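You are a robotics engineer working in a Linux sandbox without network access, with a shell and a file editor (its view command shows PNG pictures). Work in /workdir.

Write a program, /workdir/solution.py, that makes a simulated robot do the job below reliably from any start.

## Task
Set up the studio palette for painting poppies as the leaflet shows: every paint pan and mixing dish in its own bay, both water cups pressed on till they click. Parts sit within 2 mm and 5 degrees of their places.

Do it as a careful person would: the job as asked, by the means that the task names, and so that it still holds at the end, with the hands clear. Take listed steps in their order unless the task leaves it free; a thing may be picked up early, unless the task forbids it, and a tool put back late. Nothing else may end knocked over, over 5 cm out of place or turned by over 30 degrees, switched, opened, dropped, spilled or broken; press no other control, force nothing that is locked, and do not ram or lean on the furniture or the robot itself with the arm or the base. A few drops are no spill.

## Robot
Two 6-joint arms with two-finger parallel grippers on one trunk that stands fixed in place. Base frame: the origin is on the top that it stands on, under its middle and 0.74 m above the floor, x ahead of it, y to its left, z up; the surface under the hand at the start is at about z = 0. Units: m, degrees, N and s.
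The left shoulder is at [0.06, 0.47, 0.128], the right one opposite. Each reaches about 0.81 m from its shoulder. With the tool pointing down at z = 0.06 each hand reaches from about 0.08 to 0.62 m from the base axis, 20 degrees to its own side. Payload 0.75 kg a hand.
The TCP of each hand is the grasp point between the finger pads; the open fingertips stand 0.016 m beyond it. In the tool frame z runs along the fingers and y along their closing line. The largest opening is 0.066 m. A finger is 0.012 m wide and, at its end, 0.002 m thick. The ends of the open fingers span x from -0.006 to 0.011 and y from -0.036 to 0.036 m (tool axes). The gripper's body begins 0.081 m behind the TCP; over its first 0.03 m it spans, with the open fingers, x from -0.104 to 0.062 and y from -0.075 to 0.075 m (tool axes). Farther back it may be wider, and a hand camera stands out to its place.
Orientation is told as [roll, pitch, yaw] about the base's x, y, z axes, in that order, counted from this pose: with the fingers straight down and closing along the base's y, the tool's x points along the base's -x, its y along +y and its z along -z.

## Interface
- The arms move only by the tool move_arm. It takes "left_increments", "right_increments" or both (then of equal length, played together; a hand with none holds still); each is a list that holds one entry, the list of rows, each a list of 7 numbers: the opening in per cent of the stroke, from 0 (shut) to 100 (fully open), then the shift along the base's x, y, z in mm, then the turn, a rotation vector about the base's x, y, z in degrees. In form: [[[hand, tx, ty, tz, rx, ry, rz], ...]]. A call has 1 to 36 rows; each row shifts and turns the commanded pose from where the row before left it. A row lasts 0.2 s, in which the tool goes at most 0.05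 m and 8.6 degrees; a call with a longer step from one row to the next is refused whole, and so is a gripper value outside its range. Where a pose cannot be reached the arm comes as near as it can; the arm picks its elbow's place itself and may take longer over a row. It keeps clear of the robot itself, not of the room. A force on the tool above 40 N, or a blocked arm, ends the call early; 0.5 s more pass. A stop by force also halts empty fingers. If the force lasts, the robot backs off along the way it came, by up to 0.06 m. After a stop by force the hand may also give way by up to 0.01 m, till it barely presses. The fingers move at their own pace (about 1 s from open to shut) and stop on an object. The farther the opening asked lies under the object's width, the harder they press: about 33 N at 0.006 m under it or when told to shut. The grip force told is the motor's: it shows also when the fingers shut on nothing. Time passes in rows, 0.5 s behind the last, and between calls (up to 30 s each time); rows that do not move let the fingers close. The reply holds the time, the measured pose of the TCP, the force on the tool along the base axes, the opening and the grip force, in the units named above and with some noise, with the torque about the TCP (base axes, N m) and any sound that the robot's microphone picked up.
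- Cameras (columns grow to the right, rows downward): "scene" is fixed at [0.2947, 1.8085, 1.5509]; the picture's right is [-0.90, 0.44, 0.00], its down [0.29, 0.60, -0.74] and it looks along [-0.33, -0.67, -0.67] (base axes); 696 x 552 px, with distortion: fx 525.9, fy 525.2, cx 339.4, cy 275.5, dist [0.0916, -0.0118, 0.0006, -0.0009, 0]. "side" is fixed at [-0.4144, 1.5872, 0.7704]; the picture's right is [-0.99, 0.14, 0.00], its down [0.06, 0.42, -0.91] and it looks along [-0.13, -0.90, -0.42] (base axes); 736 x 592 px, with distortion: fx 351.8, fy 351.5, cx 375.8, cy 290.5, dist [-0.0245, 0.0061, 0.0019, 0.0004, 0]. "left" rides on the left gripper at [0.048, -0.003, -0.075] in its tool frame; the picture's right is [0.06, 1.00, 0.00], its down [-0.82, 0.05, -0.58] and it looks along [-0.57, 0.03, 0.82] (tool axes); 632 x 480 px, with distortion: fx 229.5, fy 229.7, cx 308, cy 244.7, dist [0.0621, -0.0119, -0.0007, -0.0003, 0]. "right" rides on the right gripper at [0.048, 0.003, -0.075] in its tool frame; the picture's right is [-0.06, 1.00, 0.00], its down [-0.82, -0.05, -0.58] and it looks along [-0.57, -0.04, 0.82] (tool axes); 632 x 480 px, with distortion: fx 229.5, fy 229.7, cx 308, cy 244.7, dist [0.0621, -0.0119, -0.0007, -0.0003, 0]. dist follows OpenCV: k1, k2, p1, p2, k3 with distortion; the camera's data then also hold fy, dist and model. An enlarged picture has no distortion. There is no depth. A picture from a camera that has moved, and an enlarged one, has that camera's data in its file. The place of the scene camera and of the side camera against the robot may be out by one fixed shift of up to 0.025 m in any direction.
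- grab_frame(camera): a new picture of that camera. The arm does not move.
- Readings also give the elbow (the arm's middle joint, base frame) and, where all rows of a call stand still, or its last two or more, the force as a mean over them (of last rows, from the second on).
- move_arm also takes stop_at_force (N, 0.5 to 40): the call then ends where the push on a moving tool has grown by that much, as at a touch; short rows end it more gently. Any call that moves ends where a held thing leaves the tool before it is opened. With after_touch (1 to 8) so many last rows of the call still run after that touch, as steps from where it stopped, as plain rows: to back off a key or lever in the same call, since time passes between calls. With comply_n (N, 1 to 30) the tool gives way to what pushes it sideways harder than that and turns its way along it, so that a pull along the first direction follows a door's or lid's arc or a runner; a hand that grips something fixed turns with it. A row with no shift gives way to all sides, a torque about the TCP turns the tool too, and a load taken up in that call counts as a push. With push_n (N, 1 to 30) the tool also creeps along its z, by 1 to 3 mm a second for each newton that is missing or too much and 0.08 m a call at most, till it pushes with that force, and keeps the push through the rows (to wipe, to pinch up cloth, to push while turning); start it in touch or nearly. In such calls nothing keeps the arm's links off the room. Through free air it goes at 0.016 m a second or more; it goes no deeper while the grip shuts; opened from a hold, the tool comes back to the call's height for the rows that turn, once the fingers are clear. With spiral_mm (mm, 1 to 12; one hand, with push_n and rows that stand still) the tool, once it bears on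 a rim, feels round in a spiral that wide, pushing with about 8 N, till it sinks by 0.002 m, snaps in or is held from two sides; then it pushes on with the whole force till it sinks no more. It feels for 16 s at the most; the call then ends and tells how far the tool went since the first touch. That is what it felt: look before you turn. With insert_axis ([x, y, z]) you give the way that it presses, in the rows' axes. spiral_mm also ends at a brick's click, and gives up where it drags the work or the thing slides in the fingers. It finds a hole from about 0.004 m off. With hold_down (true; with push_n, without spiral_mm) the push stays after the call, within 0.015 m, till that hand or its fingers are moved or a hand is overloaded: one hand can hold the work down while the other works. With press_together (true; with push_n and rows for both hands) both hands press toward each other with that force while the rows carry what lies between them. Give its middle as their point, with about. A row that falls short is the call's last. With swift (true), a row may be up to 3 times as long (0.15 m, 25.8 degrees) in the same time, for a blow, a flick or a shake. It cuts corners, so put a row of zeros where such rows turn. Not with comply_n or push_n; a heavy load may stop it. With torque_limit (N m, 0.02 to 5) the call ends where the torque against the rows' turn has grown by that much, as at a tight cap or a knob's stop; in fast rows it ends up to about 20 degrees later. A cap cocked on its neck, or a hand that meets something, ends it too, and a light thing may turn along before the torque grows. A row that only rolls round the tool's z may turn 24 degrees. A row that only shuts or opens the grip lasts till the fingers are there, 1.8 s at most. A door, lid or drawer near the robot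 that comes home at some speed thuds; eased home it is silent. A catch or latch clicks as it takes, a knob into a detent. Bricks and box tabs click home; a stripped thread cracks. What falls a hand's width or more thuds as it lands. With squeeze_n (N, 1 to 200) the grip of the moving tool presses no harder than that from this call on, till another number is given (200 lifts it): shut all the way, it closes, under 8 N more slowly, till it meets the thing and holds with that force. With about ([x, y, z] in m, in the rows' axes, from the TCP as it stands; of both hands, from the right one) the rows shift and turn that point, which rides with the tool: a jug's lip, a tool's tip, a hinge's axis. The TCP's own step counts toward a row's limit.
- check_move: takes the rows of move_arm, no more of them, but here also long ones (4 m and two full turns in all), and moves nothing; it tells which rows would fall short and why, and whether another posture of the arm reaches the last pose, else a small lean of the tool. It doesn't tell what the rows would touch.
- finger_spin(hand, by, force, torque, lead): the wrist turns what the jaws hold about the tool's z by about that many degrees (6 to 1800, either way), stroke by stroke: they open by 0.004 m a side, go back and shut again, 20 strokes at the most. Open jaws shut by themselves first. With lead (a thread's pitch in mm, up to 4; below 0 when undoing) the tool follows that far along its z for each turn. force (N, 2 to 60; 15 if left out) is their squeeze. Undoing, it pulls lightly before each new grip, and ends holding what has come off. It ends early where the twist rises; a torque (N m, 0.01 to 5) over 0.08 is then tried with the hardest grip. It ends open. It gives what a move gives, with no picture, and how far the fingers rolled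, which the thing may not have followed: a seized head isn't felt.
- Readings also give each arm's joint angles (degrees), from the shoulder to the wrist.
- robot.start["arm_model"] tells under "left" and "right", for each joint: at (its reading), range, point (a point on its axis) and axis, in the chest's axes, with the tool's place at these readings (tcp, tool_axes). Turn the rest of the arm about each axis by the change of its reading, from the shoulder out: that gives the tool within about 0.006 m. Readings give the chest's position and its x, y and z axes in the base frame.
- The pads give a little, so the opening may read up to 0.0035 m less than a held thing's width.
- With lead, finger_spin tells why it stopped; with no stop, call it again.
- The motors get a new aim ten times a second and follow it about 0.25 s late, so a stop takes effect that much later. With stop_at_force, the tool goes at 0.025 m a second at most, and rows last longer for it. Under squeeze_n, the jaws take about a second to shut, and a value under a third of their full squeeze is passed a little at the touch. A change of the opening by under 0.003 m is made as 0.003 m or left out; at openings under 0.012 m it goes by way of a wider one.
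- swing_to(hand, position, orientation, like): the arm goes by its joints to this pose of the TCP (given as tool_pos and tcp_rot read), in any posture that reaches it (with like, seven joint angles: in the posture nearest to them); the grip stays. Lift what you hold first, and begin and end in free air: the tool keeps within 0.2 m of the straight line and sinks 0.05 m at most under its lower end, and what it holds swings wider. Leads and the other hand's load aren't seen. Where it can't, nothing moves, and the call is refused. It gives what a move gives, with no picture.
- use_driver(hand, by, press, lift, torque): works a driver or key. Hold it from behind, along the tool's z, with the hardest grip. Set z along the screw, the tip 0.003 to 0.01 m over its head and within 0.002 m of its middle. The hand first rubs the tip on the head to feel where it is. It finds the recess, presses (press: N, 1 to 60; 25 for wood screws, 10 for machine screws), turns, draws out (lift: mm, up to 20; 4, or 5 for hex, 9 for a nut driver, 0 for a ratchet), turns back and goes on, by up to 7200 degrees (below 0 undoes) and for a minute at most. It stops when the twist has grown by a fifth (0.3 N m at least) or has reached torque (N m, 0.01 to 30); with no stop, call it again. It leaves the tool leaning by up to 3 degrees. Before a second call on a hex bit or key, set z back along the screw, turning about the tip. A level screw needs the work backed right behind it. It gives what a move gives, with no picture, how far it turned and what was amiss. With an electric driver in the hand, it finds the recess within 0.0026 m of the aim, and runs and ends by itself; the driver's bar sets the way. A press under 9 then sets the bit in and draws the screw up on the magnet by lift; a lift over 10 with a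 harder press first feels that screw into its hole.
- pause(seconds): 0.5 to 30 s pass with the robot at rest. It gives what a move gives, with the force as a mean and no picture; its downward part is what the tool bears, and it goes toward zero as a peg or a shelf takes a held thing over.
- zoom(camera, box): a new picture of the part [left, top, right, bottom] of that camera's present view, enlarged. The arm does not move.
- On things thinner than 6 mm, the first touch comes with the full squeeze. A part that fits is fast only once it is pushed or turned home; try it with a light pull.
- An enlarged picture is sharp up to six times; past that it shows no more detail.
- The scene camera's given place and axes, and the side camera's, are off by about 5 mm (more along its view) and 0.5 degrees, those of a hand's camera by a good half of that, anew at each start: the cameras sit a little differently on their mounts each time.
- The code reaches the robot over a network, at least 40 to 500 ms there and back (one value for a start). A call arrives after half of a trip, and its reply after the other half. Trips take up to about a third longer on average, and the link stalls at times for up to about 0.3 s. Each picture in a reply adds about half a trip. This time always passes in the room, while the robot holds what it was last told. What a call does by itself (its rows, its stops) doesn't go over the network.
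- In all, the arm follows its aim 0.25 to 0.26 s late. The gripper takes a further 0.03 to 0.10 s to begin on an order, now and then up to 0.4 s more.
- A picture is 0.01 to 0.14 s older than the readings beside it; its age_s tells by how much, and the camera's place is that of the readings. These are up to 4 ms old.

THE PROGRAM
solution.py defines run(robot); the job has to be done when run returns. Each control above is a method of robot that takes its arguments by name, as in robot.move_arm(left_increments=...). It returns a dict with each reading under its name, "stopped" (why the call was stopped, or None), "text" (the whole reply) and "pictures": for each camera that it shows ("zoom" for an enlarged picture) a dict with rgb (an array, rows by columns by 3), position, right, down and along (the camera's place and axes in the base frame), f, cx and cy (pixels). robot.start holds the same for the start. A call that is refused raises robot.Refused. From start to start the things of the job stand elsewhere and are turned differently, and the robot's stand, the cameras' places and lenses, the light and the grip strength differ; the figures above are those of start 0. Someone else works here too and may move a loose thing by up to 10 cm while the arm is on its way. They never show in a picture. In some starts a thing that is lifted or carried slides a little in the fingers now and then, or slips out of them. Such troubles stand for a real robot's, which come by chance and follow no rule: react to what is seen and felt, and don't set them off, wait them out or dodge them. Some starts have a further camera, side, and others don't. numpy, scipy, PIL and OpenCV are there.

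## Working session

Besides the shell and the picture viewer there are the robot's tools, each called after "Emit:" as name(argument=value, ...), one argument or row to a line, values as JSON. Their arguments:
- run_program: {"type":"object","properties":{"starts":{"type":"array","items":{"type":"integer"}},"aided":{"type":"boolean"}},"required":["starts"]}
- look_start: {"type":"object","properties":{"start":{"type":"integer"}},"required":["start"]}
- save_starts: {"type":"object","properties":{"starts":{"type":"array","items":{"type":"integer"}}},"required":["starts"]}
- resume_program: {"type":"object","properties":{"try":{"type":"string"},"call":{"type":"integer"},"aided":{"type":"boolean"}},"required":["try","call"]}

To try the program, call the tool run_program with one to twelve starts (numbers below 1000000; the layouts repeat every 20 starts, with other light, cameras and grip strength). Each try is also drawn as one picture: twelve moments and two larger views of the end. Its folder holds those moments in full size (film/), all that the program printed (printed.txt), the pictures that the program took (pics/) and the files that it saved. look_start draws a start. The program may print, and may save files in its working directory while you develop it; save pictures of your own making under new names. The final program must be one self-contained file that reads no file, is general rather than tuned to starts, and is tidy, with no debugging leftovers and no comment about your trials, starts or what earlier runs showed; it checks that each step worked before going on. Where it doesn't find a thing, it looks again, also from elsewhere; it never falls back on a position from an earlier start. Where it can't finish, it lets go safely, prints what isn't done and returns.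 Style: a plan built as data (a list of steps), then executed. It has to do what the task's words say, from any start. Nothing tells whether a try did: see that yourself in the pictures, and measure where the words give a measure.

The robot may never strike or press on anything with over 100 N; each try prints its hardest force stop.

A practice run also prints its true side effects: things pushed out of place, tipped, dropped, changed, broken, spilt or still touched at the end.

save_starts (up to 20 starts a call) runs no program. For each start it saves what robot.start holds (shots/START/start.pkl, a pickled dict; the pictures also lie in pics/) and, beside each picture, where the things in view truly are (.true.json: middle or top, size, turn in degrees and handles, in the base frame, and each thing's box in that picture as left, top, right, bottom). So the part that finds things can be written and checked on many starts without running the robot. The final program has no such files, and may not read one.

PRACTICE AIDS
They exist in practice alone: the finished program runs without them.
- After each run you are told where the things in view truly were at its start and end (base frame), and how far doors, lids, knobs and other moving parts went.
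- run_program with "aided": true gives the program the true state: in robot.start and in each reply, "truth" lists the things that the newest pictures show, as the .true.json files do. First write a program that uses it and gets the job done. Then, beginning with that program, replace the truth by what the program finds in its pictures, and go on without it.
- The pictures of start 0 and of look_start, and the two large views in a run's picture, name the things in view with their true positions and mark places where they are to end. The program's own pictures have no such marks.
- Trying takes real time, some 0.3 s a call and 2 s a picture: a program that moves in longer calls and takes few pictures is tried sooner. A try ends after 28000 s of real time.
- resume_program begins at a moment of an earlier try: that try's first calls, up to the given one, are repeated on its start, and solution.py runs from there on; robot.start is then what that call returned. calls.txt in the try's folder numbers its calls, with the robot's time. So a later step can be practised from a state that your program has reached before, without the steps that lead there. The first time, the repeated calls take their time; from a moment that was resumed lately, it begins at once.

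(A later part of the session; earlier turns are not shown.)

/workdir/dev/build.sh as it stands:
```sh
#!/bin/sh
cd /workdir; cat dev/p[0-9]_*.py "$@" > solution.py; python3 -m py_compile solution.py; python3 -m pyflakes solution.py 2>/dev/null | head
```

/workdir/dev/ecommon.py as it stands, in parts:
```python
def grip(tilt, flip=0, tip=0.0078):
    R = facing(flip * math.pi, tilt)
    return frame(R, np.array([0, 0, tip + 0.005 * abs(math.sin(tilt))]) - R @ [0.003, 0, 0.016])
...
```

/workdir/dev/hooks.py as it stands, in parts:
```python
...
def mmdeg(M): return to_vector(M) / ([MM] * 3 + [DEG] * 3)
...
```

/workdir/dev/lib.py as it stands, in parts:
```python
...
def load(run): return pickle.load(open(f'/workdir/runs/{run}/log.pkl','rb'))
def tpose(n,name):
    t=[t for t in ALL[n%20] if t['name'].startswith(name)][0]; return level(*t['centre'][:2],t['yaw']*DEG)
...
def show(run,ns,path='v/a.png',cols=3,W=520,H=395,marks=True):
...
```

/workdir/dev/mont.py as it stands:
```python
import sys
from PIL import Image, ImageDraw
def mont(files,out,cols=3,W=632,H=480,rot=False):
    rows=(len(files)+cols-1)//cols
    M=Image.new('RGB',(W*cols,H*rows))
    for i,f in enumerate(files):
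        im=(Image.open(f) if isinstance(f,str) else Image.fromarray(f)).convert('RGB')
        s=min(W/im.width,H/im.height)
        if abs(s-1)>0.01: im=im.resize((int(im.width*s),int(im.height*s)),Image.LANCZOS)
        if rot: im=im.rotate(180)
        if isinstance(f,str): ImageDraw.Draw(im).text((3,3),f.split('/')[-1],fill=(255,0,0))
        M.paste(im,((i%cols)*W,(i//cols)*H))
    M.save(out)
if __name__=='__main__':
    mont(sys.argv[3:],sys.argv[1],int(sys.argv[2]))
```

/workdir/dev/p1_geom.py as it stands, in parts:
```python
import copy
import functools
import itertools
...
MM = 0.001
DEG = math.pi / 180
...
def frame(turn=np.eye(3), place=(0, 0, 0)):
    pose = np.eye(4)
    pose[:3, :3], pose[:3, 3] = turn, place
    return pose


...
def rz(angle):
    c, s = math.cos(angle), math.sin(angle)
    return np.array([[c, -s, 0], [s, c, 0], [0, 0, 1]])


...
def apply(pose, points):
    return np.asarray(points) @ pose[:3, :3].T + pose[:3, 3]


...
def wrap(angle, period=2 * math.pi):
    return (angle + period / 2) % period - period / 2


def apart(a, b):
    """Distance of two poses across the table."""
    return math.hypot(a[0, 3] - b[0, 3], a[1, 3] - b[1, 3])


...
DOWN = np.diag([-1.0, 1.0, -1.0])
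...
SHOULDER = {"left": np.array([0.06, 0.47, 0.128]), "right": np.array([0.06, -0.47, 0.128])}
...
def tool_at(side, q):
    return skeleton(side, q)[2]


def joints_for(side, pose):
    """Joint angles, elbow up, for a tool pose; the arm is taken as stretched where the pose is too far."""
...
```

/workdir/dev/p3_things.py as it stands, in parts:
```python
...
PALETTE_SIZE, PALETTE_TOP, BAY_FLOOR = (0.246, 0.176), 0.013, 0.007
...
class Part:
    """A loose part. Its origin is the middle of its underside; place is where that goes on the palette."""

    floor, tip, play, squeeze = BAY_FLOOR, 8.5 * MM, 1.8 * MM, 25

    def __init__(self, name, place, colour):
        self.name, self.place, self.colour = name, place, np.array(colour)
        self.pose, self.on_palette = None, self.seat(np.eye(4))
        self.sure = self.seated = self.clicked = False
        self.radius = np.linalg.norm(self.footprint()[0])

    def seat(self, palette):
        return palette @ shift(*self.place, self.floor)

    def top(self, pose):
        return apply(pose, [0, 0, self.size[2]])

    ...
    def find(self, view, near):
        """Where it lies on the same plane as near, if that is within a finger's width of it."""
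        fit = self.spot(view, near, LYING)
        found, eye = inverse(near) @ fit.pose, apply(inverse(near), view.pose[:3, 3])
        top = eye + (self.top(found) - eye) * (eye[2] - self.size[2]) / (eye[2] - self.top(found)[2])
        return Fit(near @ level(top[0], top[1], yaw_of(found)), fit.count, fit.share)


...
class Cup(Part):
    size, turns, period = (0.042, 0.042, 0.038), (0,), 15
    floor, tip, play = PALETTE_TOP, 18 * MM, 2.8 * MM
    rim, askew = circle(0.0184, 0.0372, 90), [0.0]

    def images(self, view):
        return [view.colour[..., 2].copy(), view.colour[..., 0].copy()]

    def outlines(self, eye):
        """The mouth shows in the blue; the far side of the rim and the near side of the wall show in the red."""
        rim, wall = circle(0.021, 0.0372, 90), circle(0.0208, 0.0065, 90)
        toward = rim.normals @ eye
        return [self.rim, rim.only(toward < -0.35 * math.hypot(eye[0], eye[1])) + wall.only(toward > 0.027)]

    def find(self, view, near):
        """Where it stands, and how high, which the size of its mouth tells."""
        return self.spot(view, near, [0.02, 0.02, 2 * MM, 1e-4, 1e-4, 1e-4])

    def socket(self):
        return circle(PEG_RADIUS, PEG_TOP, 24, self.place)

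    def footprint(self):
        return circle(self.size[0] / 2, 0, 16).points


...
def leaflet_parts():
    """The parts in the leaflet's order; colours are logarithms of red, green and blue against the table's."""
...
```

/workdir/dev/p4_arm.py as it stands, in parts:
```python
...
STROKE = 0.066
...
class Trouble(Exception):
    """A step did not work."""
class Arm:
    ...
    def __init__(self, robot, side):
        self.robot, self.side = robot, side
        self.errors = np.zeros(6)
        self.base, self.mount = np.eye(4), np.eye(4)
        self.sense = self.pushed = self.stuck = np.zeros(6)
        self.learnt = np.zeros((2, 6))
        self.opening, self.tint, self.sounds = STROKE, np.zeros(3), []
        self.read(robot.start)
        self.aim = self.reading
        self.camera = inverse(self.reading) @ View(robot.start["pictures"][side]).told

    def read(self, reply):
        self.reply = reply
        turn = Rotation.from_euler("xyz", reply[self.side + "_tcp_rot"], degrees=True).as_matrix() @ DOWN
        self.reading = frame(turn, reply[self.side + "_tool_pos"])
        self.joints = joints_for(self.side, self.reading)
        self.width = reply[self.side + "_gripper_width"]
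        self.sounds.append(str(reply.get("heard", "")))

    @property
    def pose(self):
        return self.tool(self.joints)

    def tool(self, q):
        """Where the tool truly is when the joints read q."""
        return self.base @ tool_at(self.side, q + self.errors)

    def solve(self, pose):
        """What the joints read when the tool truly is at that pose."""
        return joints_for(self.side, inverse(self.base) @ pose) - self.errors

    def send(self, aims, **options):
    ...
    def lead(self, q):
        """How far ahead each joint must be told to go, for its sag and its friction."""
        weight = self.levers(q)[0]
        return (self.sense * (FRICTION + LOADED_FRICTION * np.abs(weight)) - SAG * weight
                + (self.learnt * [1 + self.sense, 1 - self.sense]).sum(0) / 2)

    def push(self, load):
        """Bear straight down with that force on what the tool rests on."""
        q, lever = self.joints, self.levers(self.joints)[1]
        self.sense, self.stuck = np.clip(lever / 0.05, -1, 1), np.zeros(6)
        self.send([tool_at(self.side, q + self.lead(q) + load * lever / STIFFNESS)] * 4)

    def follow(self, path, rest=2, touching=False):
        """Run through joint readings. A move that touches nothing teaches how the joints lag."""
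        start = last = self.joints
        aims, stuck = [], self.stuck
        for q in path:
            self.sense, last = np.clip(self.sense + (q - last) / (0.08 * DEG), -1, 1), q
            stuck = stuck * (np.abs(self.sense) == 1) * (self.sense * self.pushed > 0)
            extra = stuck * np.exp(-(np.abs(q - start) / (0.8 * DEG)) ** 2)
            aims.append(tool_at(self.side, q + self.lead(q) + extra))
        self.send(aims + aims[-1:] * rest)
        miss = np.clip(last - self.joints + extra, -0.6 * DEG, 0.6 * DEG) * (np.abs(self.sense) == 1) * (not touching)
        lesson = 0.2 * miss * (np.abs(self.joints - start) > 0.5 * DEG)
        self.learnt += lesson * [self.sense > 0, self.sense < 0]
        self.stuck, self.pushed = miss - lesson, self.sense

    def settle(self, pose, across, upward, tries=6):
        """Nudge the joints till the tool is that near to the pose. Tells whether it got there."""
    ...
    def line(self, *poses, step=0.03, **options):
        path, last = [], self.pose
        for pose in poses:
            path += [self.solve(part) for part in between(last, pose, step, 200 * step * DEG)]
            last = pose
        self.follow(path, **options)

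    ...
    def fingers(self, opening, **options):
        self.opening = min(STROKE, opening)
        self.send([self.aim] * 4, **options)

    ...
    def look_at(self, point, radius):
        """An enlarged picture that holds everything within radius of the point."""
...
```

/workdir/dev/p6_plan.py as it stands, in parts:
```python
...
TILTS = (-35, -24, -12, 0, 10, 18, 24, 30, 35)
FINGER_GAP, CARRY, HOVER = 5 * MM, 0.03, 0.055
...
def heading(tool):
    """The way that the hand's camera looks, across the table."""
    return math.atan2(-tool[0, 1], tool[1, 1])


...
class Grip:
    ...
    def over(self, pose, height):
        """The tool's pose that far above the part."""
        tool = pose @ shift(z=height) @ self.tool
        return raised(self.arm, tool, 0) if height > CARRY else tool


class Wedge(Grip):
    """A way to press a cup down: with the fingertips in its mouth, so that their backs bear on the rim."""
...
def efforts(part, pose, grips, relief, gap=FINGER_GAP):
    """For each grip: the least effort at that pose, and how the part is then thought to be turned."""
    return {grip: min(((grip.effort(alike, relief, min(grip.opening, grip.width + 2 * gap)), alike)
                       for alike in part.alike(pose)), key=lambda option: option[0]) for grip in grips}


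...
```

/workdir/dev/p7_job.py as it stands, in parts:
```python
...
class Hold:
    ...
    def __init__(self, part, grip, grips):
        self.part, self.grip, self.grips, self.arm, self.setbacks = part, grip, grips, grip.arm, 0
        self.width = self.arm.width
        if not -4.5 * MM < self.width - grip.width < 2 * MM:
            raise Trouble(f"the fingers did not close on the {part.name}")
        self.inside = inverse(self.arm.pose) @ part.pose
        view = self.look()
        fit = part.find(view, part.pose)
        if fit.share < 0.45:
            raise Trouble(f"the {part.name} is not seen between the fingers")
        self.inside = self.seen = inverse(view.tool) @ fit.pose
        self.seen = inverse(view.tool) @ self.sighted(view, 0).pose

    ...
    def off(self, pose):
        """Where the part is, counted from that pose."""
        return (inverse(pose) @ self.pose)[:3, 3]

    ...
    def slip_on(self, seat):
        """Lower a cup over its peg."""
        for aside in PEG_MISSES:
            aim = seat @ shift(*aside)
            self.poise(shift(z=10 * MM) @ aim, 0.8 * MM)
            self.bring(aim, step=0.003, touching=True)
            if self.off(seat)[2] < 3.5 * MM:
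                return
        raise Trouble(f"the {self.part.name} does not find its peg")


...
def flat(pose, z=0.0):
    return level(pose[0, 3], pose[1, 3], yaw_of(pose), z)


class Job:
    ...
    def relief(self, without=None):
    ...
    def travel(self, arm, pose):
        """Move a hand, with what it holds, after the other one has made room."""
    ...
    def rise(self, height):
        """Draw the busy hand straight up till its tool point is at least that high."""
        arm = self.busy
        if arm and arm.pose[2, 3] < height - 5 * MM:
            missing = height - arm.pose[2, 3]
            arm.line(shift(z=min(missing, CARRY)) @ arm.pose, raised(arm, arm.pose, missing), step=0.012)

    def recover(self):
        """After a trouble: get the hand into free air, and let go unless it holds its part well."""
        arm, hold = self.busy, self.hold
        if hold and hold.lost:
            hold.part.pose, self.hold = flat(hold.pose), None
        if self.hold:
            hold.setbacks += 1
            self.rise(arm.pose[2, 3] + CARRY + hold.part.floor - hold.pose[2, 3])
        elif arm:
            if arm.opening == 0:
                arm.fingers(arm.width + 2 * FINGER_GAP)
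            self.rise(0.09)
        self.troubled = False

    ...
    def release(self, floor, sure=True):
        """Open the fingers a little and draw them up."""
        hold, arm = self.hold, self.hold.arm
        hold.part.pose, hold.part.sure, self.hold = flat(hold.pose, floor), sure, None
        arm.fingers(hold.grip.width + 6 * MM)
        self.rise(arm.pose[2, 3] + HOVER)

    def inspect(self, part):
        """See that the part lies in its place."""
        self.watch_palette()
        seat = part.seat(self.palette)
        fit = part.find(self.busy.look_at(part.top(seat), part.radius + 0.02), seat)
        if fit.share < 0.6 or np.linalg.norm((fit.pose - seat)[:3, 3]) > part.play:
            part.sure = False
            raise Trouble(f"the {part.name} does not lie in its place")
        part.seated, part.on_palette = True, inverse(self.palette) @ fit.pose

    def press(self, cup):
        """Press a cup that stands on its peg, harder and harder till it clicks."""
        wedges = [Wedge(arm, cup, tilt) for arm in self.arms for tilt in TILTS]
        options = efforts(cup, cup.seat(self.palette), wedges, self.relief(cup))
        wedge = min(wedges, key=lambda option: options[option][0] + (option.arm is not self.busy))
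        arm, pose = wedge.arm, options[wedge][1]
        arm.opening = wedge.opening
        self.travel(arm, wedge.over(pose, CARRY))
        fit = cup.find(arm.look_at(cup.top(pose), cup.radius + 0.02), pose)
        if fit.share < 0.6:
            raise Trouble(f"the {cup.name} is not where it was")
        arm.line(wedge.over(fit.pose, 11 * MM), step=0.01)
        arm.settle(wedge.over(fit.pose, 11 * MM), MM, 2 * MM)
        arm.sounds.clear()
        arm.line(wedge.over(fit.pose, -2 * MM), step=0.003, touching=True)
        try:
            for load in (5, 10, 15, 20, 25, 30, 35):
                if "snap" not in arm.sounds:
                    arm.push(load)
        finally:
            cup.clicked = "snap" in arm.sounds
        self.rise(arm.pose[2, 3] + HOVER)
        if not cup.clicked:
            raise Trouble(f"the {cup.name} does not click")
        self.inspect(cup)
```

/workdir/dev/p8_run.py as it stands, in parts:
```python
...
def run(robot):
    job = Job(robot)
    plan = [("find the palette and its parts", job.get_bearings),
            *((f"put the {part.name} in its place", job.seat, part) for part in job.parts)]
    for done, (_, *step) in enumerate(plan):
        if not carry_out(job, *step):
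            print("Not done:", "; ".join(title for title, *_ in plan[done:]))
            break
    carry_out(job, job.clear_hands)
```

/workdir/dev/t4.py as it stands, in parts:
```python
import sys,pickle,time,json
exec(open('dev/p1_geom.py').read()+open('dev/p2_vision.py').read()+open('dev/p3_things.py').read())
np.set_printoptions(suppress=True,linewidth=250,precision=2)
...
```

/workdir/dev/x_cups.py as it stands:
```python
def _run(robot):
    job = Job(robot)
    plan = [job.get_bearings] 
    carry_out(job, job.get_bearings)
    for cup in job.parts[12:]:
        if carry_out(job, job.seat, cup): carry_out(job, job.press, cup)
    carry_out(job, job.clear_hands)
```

```bash
cd /workdir; python3 - <<'E'
exec(open('dev/lib.py').read())
show('019_start4',[94,96,108,120,145,147],cols=3)
E
cat dev/e5.py | head -90; grep -i -E "snap|spiral|sank|click" runs/010_start1*/printed.txt | cut -c1-260 | head -20
```

```text
def grip(tilt, flip=0, tip=0.0078):
    R = facing(flip * math.pi, tilt)
    return frame(R, np.array([0, 0, tip + 0.005 * abs(math.sin(tilt))]) - R @ [0.003, 0, 0.016])
def okq(arm, pose):
    q = arm.solve(pose) / DEG
    return q[2] > 42 and 12 < q[4] < 120 and abs(q[3]) < 100 and abs(q[5]) < 165
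def pan_outline(view, pose):
    o = rectangle((0.033, 0.023)[::-1], 0.016, 0.7 * MM, 2.5 * MM)
    eye = apply(inverse(pose), view.pose[:3, 3])
    o.points[((eye - o.points) * o.normals).sum(1) < 0, 2] = 0.015
    return o
def pale(view): return view.rgb.min(2) / np.percentile(view.rgb.min(2), 90)
FLAT = [.02, .02, .001, .3 * DEG, .3 * DEG, .3]
def see_pan(view, pose, slack, reaches=(3 * MM, 2 * MM, MM, .5 * MM)):
    return track(view, pale(view), pan_outline(view, pose), pose, slack, reaches)
def run(robot):
    robot = Logged(robot)
    try:
        arms, pal = setup(robot)
        best = None
        for t in robot.start['truth']:
            if 'pan' not in t['name']: continue
            P = level(*t['centre'][:2], t['yaw'] * DEG)
            for s, a in arms.items():
                for k in (0, 1):
                    for fl in (0, 1):
                        tilt = 20 * DEG; Pk = P @ level(0, 0, k * math.pi)
                        bays = [b for b in PAN_BAYS if okq(a, pal @ shift(*b, .012) @ grip(tilt, fl)) and abs(a.solve(pal @ shift(*b, .012) @ grip(tilt, fl))[5])<1.6]
                        if okq(a, Pk @ grip(tilt)) and bays and P[0, 3] < .45:
                            c = len(bays) - abs(a.solve(Pk @ grip(tilt))[5]) + 3 * ('grey' in t['name'])
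                            if best is None or c > best[0]: best = (c, t['name'], a, Pk, fl, bays, tilt)
        _, name, A, P, fl, bays, tilt = best; note(name, A.side, fl, bays)
        calib(A, pal); keep(cal=(A.side, A.base, A.errors, A.mount, A.camera))
        G = grip(tilt)
        A.sweep(shift(z=.09) @ P @ G); A.line(shift(z=.04) @ P @ G, rest=2)
        v = A.look_at(P[:3, 3] + [0, 0, .016], .035); f = see_pan(v, P, FLAT, (5 * MM, 3 * MM, 2 * MM, MM, .5 * MM)); note('pan', f.count, f.share, mmdeg(inverse(P) @ f.pose)); keep(view=v.pose, tool=v.tool, part=f.pose)
        P = level(*f.pose[:2, 3], yaw_of(f.pose))
        for z in (.012, 0):
            A.line(shift(z=z) @ P @ G, step=.006, rest=1); note(' down', mmdeg(inverse(shift(z=z) @ P @ G) @ A.pose))
        A.fingers(0, squeeze_n=20); A.send([A.aim] * 3); note('width', A.width, A.reply[A.side + '_grasp_force'])
        v = A.look_at(P[:3, 3] + [0, 0, .016], .035); f = see_pan(v, P, FLAT); note('gripped', f.count, f.share, mmdeg(inverse(P) @ f.pose)); keep(view=v.pose, tool=v.tool, part=f.pose)
        H = inverse(v.tool) @ f.pose
        A.line(shift(z=.06) @ A.pose)
        rng = np.random.default_rng(1); flip = level(0, 0, fl * math.pi)
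        HS = [1 * MM, .5 * MM, 1 * MM, 1 * DEG, 2 * DEG, 1 * DEG]
        def measure(bay, tag):
            nonlocal pal, H
            v = A.look_at(apply(pal, [*bay, .02]), .05)
            f = see_pan(v, v.tool @ H, HS); g = track(v, v.light, palette_outline([bay]), pal, [.01, .01, .5 * MM, .15 * DEG, .15 * DEG, .1], (3 * MM, 1.5 * MM, .7 * MM))
            dH = mmdeg(inverse(H) @ inverse(v.tool) @ f.pose); H = inverse(v.tool) @ f.pose; dp = mmdeg(inverse(pal) @ g.pose); pal = g.pose
            rel = inverse(pal @ shift(*bay, BAY_FLOOR) @ flip) @ f.pose; keep(view=v.pose, tool=v.tool, part=f.pose, pal=pal, bay=bay, what=tag)
            note(f'  {tag:6s} rel', mmdeg(rel), 'slip', dH, 'pal', dp[[0, 1, 2, 5]], f'{f.share:.2f} {g.share:.2f} {g.count}')
        for trial in range(12):
            bay = bays[(trial // 3) % len(bays)]; mode = trial % 3
            at = lambda x, y, z, a=0, b=0: pal @ shift(*bay, BAY_FLOOR) @ flip @ frame(ry(a * DEG) @ rx(-b * DEG), np.array([x, y, z]) * MM) @ inverse(H)
            sx, sy = rng.choice([-1, 1], 2); note('trial', trial, 'mode', mode, bay, sx, sy)
            try:
                A.sweep(at(0, 0, 45)); A.line(at(0, 0, 22), step=.008, rest=2); measure(bay, 'hover')
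                if mode == 0:
                    A.line(at(0, 0, 10), step=.003); note('  near', mmdeg(inverse(at(0, 0, 10) @ H) @ A.pose @ H))
                    A.line(at(0, 0, -2), step=.002, learn=False, rest=2)
                if mode == 1:
                    A.line(at(-2 * sx, -2 * sy, 11, 4 * sx, 3 * sy), step=.003); note('  near', mmdeg(inverse(at(-2 * sx, -2 * sy, 11, 4 * sx, 3 * sy) @ H) @ A.pose @ H))
                    A.line(at(-2 * sx, -2 * sy, 4.5, 4 * sx, 3 * sy), at(2 * sx, 2 * sy, 3, 4 * sx, 3 * sy), step=.001, learn=False, rest=1); measure(bay, 'corner')
                    A.line(at(1 * sx, 1 * sy, -3), step=.001, learn=False, rest=2)
                if mode == 2:
                    A.line(at(1.5 * sx, 1.5 * sy, 10), step=.003); A.line(at(1.5 * sx, 1.5 * sy, 5), step=.002, learn=False); measure(bay, 'rim')
                    t0 = A.reply['t']
                    try: A.send([A.aim] * 2, push_n=10, spiral_mm=4, insert_axis=[0, 0, -1])
                    finally: note('  spiral', A.reply['t'] - t0, [l for l in A.reply['text'].split('\n') if not l.startswith(('left', 'right', 'chest', 't:'))])
            except Halted as e: pass
            measure(bay, 'end'); note('  force', np.array(A.reply[A.side + '_force']), 'cmd-read', (A.aim[:3, 3] - A.reading[:3, 3]) / MM)
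            A.line(shift(z=.03) @ A.pose, step=.008)
    finally: save()
```

View /workdir/v/a.png

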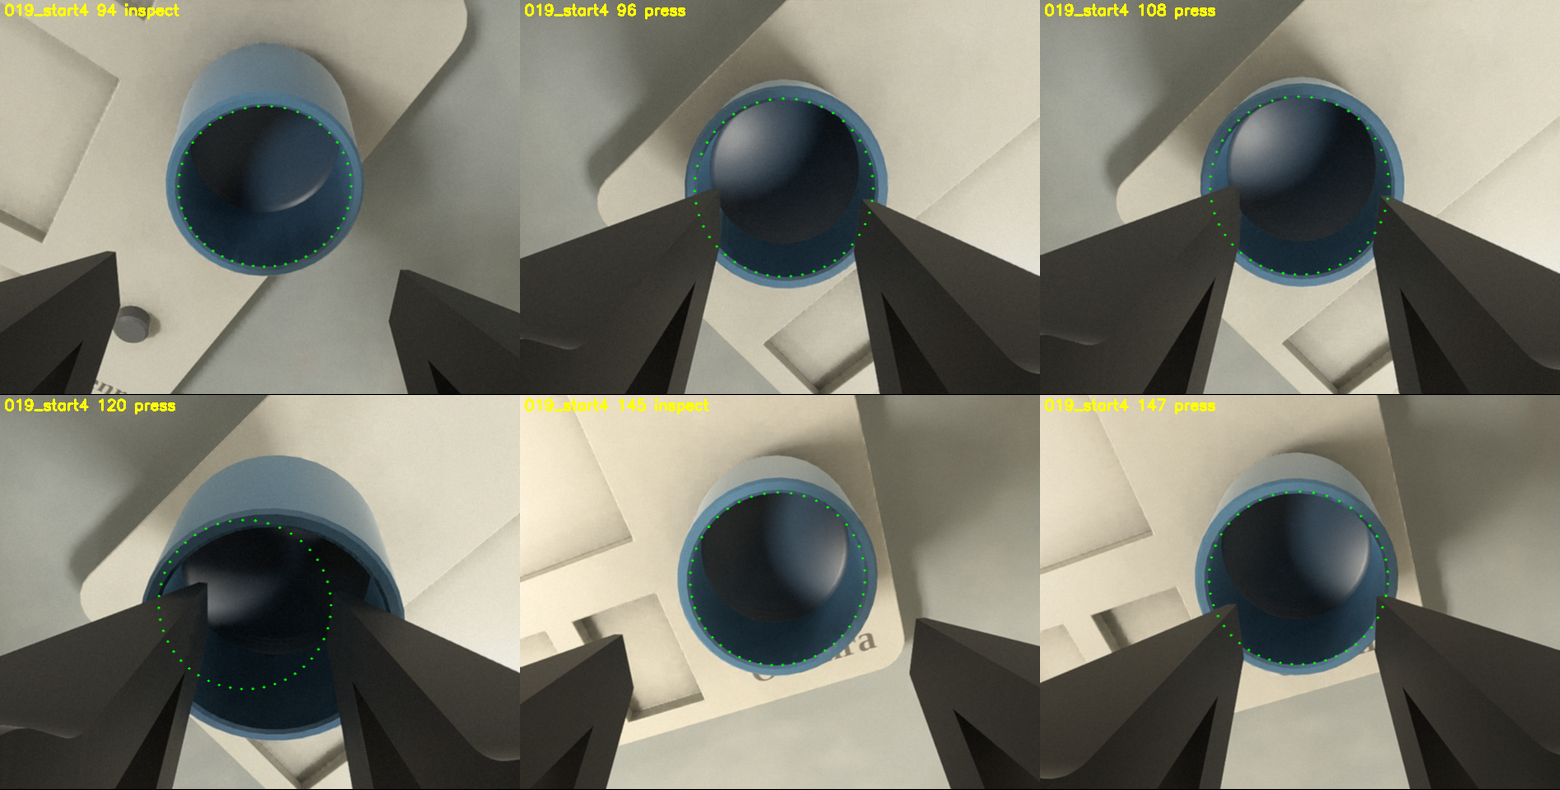

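```bash
cd /workdir; cat > dev/t29.py <<'E'
exec(open('dev/lib.py').read())
for run in sys.argv[1:]:
    L=load(run); P={p.name:p for p in leaflet_parts()}
    for i,e in enumerate(L):
        if e['name']=='view' and 'press' in e['by'] and 'inspect' not in e['by']:
            f=[x for x in L[i:] if x['name']=='fit'][0]
            if f['share']<.6: continue
            side=e['side']; base,err,_,_=e['cal']; seat=P[f['part']].seat(e['palette']); T=e['tool']; hd=heading(T); R=rz(hd)
            print(run,e['n'],f['part'],side,'lean',(Rotation.from_matrix(R.T@T[:3,:3]@DOWN).as_rotvec()/DEG)[:2],'cup-seat',R.T@(f['pose']-seat)[:3,3]/MM,'head-bearing %.0f'%(wrap(hd-math.atan2(*(T[:3,3]-SHOULDER[side])[1::-1]))/DEG))
            for x in L[i+1:]:
                if x['name']=='view': break
                if x['name']=='move_arm':
                    r=x['r']; rd=frame(Rotation.from_euler('xyz',r[side+'_tcp_rot'],degrees=True).as_matrix()@DOWN,r[side+'_tool_pos']); T=base@tool_at(side,joints_for(side,rd)+err)
                    c=R.T@(apply(T,[.003,0,.010])-seat[:3,3])/MM-[0,0,38]
                    if c[2]<5: print('     ',x['n'],c,(Rotation.from_matrix(R.T@T[:3,:3]@DOWN).as_rotvec()/DEG)[:2],R.T@r[side+'_force'],r.get('heard') or '')
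E
python3 dev/t29.py 019_start4 019_start3 019_start6 019_start1
```

```text
019_start4 96 first water cup left lean [ 0.21 11.93] cup-seat [0.13 0.07 2.34] head-bearing -166
      98 [ 0.31 -0.23  1.58] [-0.09 12.03] [-2.43  0.95  3.7 ] 
      99 [ 0.61 -0.27  0.46] [-0.08 11.93] [-2.81  0.79  9.2 ] 
      100 [ 1.34 -0.01 -0.96] [-0.06 11.73] [-2.87  0.88 15.4 ] 
      101 [ 1.88  0.08 -1.05] [-0.16 11.53] [ 1.3  -0.42 19.1 ] 
      102 [ 1.83  0.12 -1.14] [-0.25 11.43] [-6.75  2.62 26.5 ] 
      103 [ 1.88  0.2  -0.93] [-0.35 11.23] [10.01 -2.34 24.2 ] 
      104 [ 1.88  0.2  -0.93] [-0.35 11.23] [ 3.6 -1.7 32.8] 
      105 [ 1.95  0.29 -1.15] [-0.43 10.92] [ 5.9  -1.63 36.5 ] 
019_start4 108 first water cup left lean [ 0.09 11.85] cup-seat [-0.46 -0.62  1.88] head-bearing -166
      110 [-0.12 -0.45  0.57] [-0.1  11.94] [ 3.43 -0.46  5.2 ] 
      111 [ 0.55 -0.39 -0.21] [-0.28 11.73] [10.23 -2.8   7.6 ] 
      112 [ 1.26 -0.51 -1.  ] [-0.36 11.62] [-9.37  2.81 17.6 ] 
      113 [ 2.16 -0.57 -0.9 ] [-0.45 11.32] [ 8.72 -1.42 17.8 ] 
      114 [ 2.25 -0.88 -1.09] [-0.54 11.31] [ 1.99 -0.52 23.3 ] 
      115 [ 2.67 -1.22 -1.42] [-0.52 11.1 ] [ 3.27 -1.08 27.4 ] 
      116 [ 2.67 -1.22 -1.52] [-0.52 11.1 ] [-7.2   1.54 34.5 ] 
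      117 [ 3.14 -1.2  -1.51] [-0.61 10.9 ] [ 8.66 -1.34 35.8 ] 
019_start4 147 second water cup right lean [0.5  0.82] cup-seat [-0.03  0.51  2.77] head-bearing -142
      152 [0.1  1.54 0.13] [ 0.14 -0.22] [-0.72  0.13  5.5 ] 
      153 [ 0.55  1.29 -1.36] [ 0.14 -0.32] [-7.73  6.75 11.1 ] 
      154 [-0.33  0.07 -2.06] [ 0.04 -0.21] [ 6.71 -5.65 14.3 ] snap
019_start3 103 first water cup right lean [-0.28 -0.01] cup-seat [0.1  0.61 1.63] head-bearing -118
      105 [0.45 0.49 0.4 ] [-0.03 -0.07] [ 0.59 -1.67  4.4 ] 
      106 [ 0.99  0.1  -0.8 ] [-0.13 -0.17] [ 2.07 -4.06  5.5 ] 
      107 [ 0.69 -0.01 -1.31] [-0.23 -0.17] [-2.17  3.   15.6 ] 
      108 [ 0.21  0.52 -2.22] [-0.22 -0.26] [ 1.5  -3.11 17.  ] snap
019_start3 146 second water cup right lean [-0.07 11.83] cup-seat [-0.12  0.63  1.53] head-bearing -121
      150 [-0.88  0.51  1.21] [ 0.28 12.26] [-1.33  3.23  7.7 ] 
      151 [-0.97  0.45  1.01] [ 0.28 12.26] [-0.83  2.36 11.5 ] 
      152 [-0.54  0.36  0.61] [ 0.2  12.26] [-2.54  6.79 16.9 ] 
      153 [-0.03 -0.34 -1.31] [-0.09 12.16] [ 1.91 -6.26 17.  ] 
      154 [-0.17 -0.33 -1.31] [-0.1  12.16] [ 0.99 -5.32 22.1 ] 
      155 [-0.25 -0.38 -1.41] [-0.1  12.16] [-2.18  2.87 31.9 ] 
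      156 [-0.31 -0.3  -1.41] [-0.1  12.16] [ 1.92 -5.76 33.  ] 
      157 [-1.08  0.43 -2.01] [-0.11 12.27] [ 0.65 -2.61 38.6 ] snap
019_start6 105 first water cup left lean [0.05 0.04] cup-seat [-0.88 -0.49  2.29] head-bearing -162
      107 [-1.13 -0.26  2.13] [0.09 0.04] [-1.61  0.88  3.9 ] 
      108 [ 0.16 -0.48 -2.28] [-0.13 -0.56] [12.31 -3.87  3.3 ] 
      109 [ 0.09 -0.15 -2.79] [-0.03 -0.56] [-1.36  1.04 17.2 ] 
      110 [-0.19 -0.1  -3.98] [-0.13 -0.56] [ 0.05 -0.08 21.7 ] snap
019_start6 136 second water cup right lean [-0.35 -9.79] cup-seat [0.05 0.05 2.02] head-bearing 20
      138 [ 0.43 -0.81  1.71] [  0.14 -10.31] [ 2.44 -1.14  7.  ] 
      139 [ 0.23 -0.3   0.29] [  0.24 -10.01] [-1.42  1.24  8.9 ] 
      140 [ 0.83  0.13 -1.22] [ 0.44 -9.91] [-3.53  1.65 11.9 ] snap
019_start1 111 first water cup right lean [-0.13  0.1 ] cup-seat [-0.39  0.75  3.04] head-bearing -158
      113 [0.07 1.27 0.98] [0.14 0.01] [-2.46  0.18  5.5 ] 
      114 [ 0.81  0.6  -0.9 ] [ 0.05 -0.29] [ 9.11 -4.26  5.2 ] 
      115 [ 0.54  0.69 -2.7 ] [ 0.05 -0.29] [ 4.97 -2.82 12.5 ] 
      116 [-0.8  -0.4  -3.01] [ 0.25 -0.19] [-6.97  2.11 23.4 ] snap
019_start1 144 second water cup right lean [-0.04 -0.02] cup-seat [0.32 0.13 2.01] head-bearing -59
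      148 [1.2  0.63 0.44] [ 0.13 -0.28] [0.78 1.1  4.8 ] 
      149 [ 0.84  0.44 -0.36] [ 0.13 -0.28] [-3.75 -6.08  8.7 ] 
      150 [ 0.68  0.2  -1.86] [ 0.13 -0.27] [ 0.57  0.64 16.2 ] 
      151 [ 0.4   1.6  -2.69] [ 0.33 -0.37] [ 2.8   5.76 24.7 ] snap
```

```bash
cd /workdir; cat > dev/ed.py <<'E'
def sub(path, old, new, count=1):
    path='/workdir/dev/'+path; s=open(path).read(); assert old in s, (path, old); open(path,'w').write(s.replace(old,new,count))
def cut(path, a, b, new):
    path='/workdir/dev/'+path; s=open(path).read(); i=s.index(a); j=s.index(b,i+1) if b else len(s); open(path,'w').write(s[:i]+new+s[j:])
E
python3 - <<'E'
exec(open('/workdir/dev/ed.py').read())
sub('p1_geom.py','import copy\n','import contextlib\nimport copy\n')
p='p4_arm.py'
sub(p,"self.opening, self.tint, self.sounds = STROKE, np.zeros(3), []",'self.opening, self.tint, self.heard = STROKE, np.zeros(3), ""')
sub(p,'self.sounds.append(str(reply.get("heard", "")))','self.heard += str(reply.get("heard") or "")')
sub(p,'''    def tool(self, q):''','''    @property
    def clicked(self):
        return "snap" in self.heard or "click" in self.heard

    def tool(self, q):''')
sub(p,'''    def follow(self, path''','''    def press(self, loads):
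        """Bear down harder and harder, till something clicks or the robot stops."""
        with contextlib.suppress(Trouble):
            for load in loads:
                if not self.clicked:
                    self.push(load)

    def follow(self, path''')
p='p3_things.py'
sub(p,"floor, tip, play, squeeze = BAY_FLOOR, 8.5 * MM, 1.8 * MM, 25","floor, tip, play, squeeze = BAY_FLOOR, 8.5 * MM, 1.8 * MM, 25")
sub(p,"floor, tip, play = PALETTE_TOP, 18 * MM, 2.8 * MM","floor, tip, play, squeeze = PALETTE_TOP, 16 * MM, 2.5 * MM, 32")
p='p7_job.py'
sub(p,"if self.off(seat)[2] < 3.5 * MM:\n                return","if self.off(seat)[2] < 4.2 * MM or self.arm.clicked:\n                return self.arm.press((8, 13, 18))")
sub(p,'"""Lower a cup over its peg."""','"""Lower a cup over its peg, and press it as hard as the grip allows."""')
sub(p,"        self.width = self.arm.width\n","        self.width, self.arm.heard = self.arm.width, \"\"\n")
sub(p,'''            hold.part.pose, self.hold = flat(hold.pose), None
''','''            hold.part.pose, self.hold = flat(hold.pose), None
        elif hold and arm.clicked:
            self.release(hold.part.floor)
''')
sub(p,'''        arm.fingers(hold.grip.width + 6 * MM)
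''','''        arm.fingers(hold.grip.width + 6 * MM)
        hold.part.clicked = arm.clicked
''')
sub(p,"np.linalg.norm((fit.pose - seat)[:3, 3]) > part.play:","apart(fit.pose, seat) > part.play or (fit.pose - seat)[2, 3] > 4.5 * MM:")
cut(p,'    def press(self, cup):',None,'''    def press(self, cup):
        """Press a cup that stands on its peg, unless it has clicked already."""
        if cup.clicked:
            return
        wedges = [Wedge(arm, cup, tilt) for arm in self.arms for tilt in TILTS]
        options = efforts(cup, cup.seat(self.palette), wedges, self.relief(cup))
        wedge = min(wedges, key=lambda option: options[option][0] + abs(option.tilt) / 5)
        arm, pose = wedge.arm, options[wedge][1]
        arm.opening = STROKE
        self.travel(arm, wedge.over(pose, CARRY))
        fit = cup.find(arm.look_at(cup.top(pose), cup.radius + 0.02), pose)
        if fit.share < 0.6:
            raise Trouble(f"the {cup.name} is not where it was")
        arm.opening, arm.heard = wedge.opening, ""
        arm.line(wedge.over(fit.pose, 11 * MM), step=0.006)
        arm.settle(wedge.over(fit.pose, 11 * MM), MM, 2 * MM)
        arm.line(wedge.over(fit.pose, -2 * MM), step=0.003, touching=True)
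        arm.press((8, 13, 18, 24, 30, 35))
        arm.aim = tool_at(arm.side, arm.joints + arm.lead(arm.joints))
        arm.fingers(wedge.opening - 0.012)
        cup.clicked = arm.clicked
        self.rise(arm.pose[2, 3] + HOVER)
        if not cup.clicked:
            raise Trouble(f"the {cup.name} does not click")
''')
# take the load off before the fingers move
sub(p,'''        arm.aim = tool_at(arm.side, arm.joints + arm.lead(arm.joints))
''','')
sub('p4_arm.py','''                    self.push(load)
''','''                    self.push(load)
            self.push(0)
''')
sub('p4_arm.py','''till something clicks or the robot stops."""''','''till something clicks or the robot stops, and ease off."""''')
cut('p8_run.py','    plan = [','    for done','''    plan = [("find the palette and its parts", job.get_bearings)]
    for part in job.parts:
        plan.append((f"put the {part.name} in its place", job.seat, part))
        if isinstance(part, Cup):
            plan.append((f"press the {part.name} till it clicks", job.press, part))
''')
E
python3 - <<'E'
exec(open('/workdir/dev/lib.py').read())
for n in range(20):
    P=tpose(n,'studio'); print(n,mmdeg(P)[[0,1,5]],[round(min(np.linalg.norm((apply(P,[.095,y,0])-s)[:2]) for s in SHOULDER.values()),3) for y in (.04,-.04)])
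E
sh dev/build.sh dev/hooks.py dev/x_cups.py
```

```text
0 [383.  20.  -2.] [np.float64(0.589), np.float64(0.611)]
1 [432. -19. -87.] [np.float64(0.55), np.float64(0.489)]
2 [ 425. -256.  -92.] [np.float64(0.419), np.float64(0.344)]
3 [ 195.  -14. -170.] [np.float64(0.403), np.float64(0.462)]
4 [343. -36.   8.] [np.float64(0.586), np.float64(0.559)]
5 [436.   4. -88.] [np.float64(0.566), np.float64(0.508)]
6 [309.  20.  -2.] [np.float64(0.539), np.float64(0.563)]
7 [ 388.   71. -178.] [np.float64(0.501), np.float64(0.43)]
8 [376. -11. -90.] [np.float64(0.509), np.float64(0.457)]
9 [333.  -8. -89.] [np.float64(0.484), np.float64(0.435)]
10 [427. -51. -97.] [np.float64(0.508), np.float64(0.456)]
11 [365.  -1. 173.] [np.float64(0.487), np.float64(0.472)]
12 [ 392.    2. -178.] [np.float64(0.491), np.float64(0.492)]
13 [421. -21. -84.] [np.float64(0.545), np.float64(0.482)]
14 [434. -65. -87.] [np.float64(0.522), np.float64(0.458)]
15 [406. -18. -86.] [np.float64(0.533), np.float64(0.473)]
16 [426. -64. -95.] [np.float64(0.503), np.float64(0.447)]
17 [444. -85. -90.] [np.float64(0.514), np.float64(0.45)]
18 [430. -19. -91.] [np.float64(0.541), np.float64(0.485)]
19 [364.   7. 179.] [np.float64(0.486), np.float64(0.471)]
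```

```bash
cd /workdir; sh dev/build.sh dev/hooks.py
```

```text
(no output)
```

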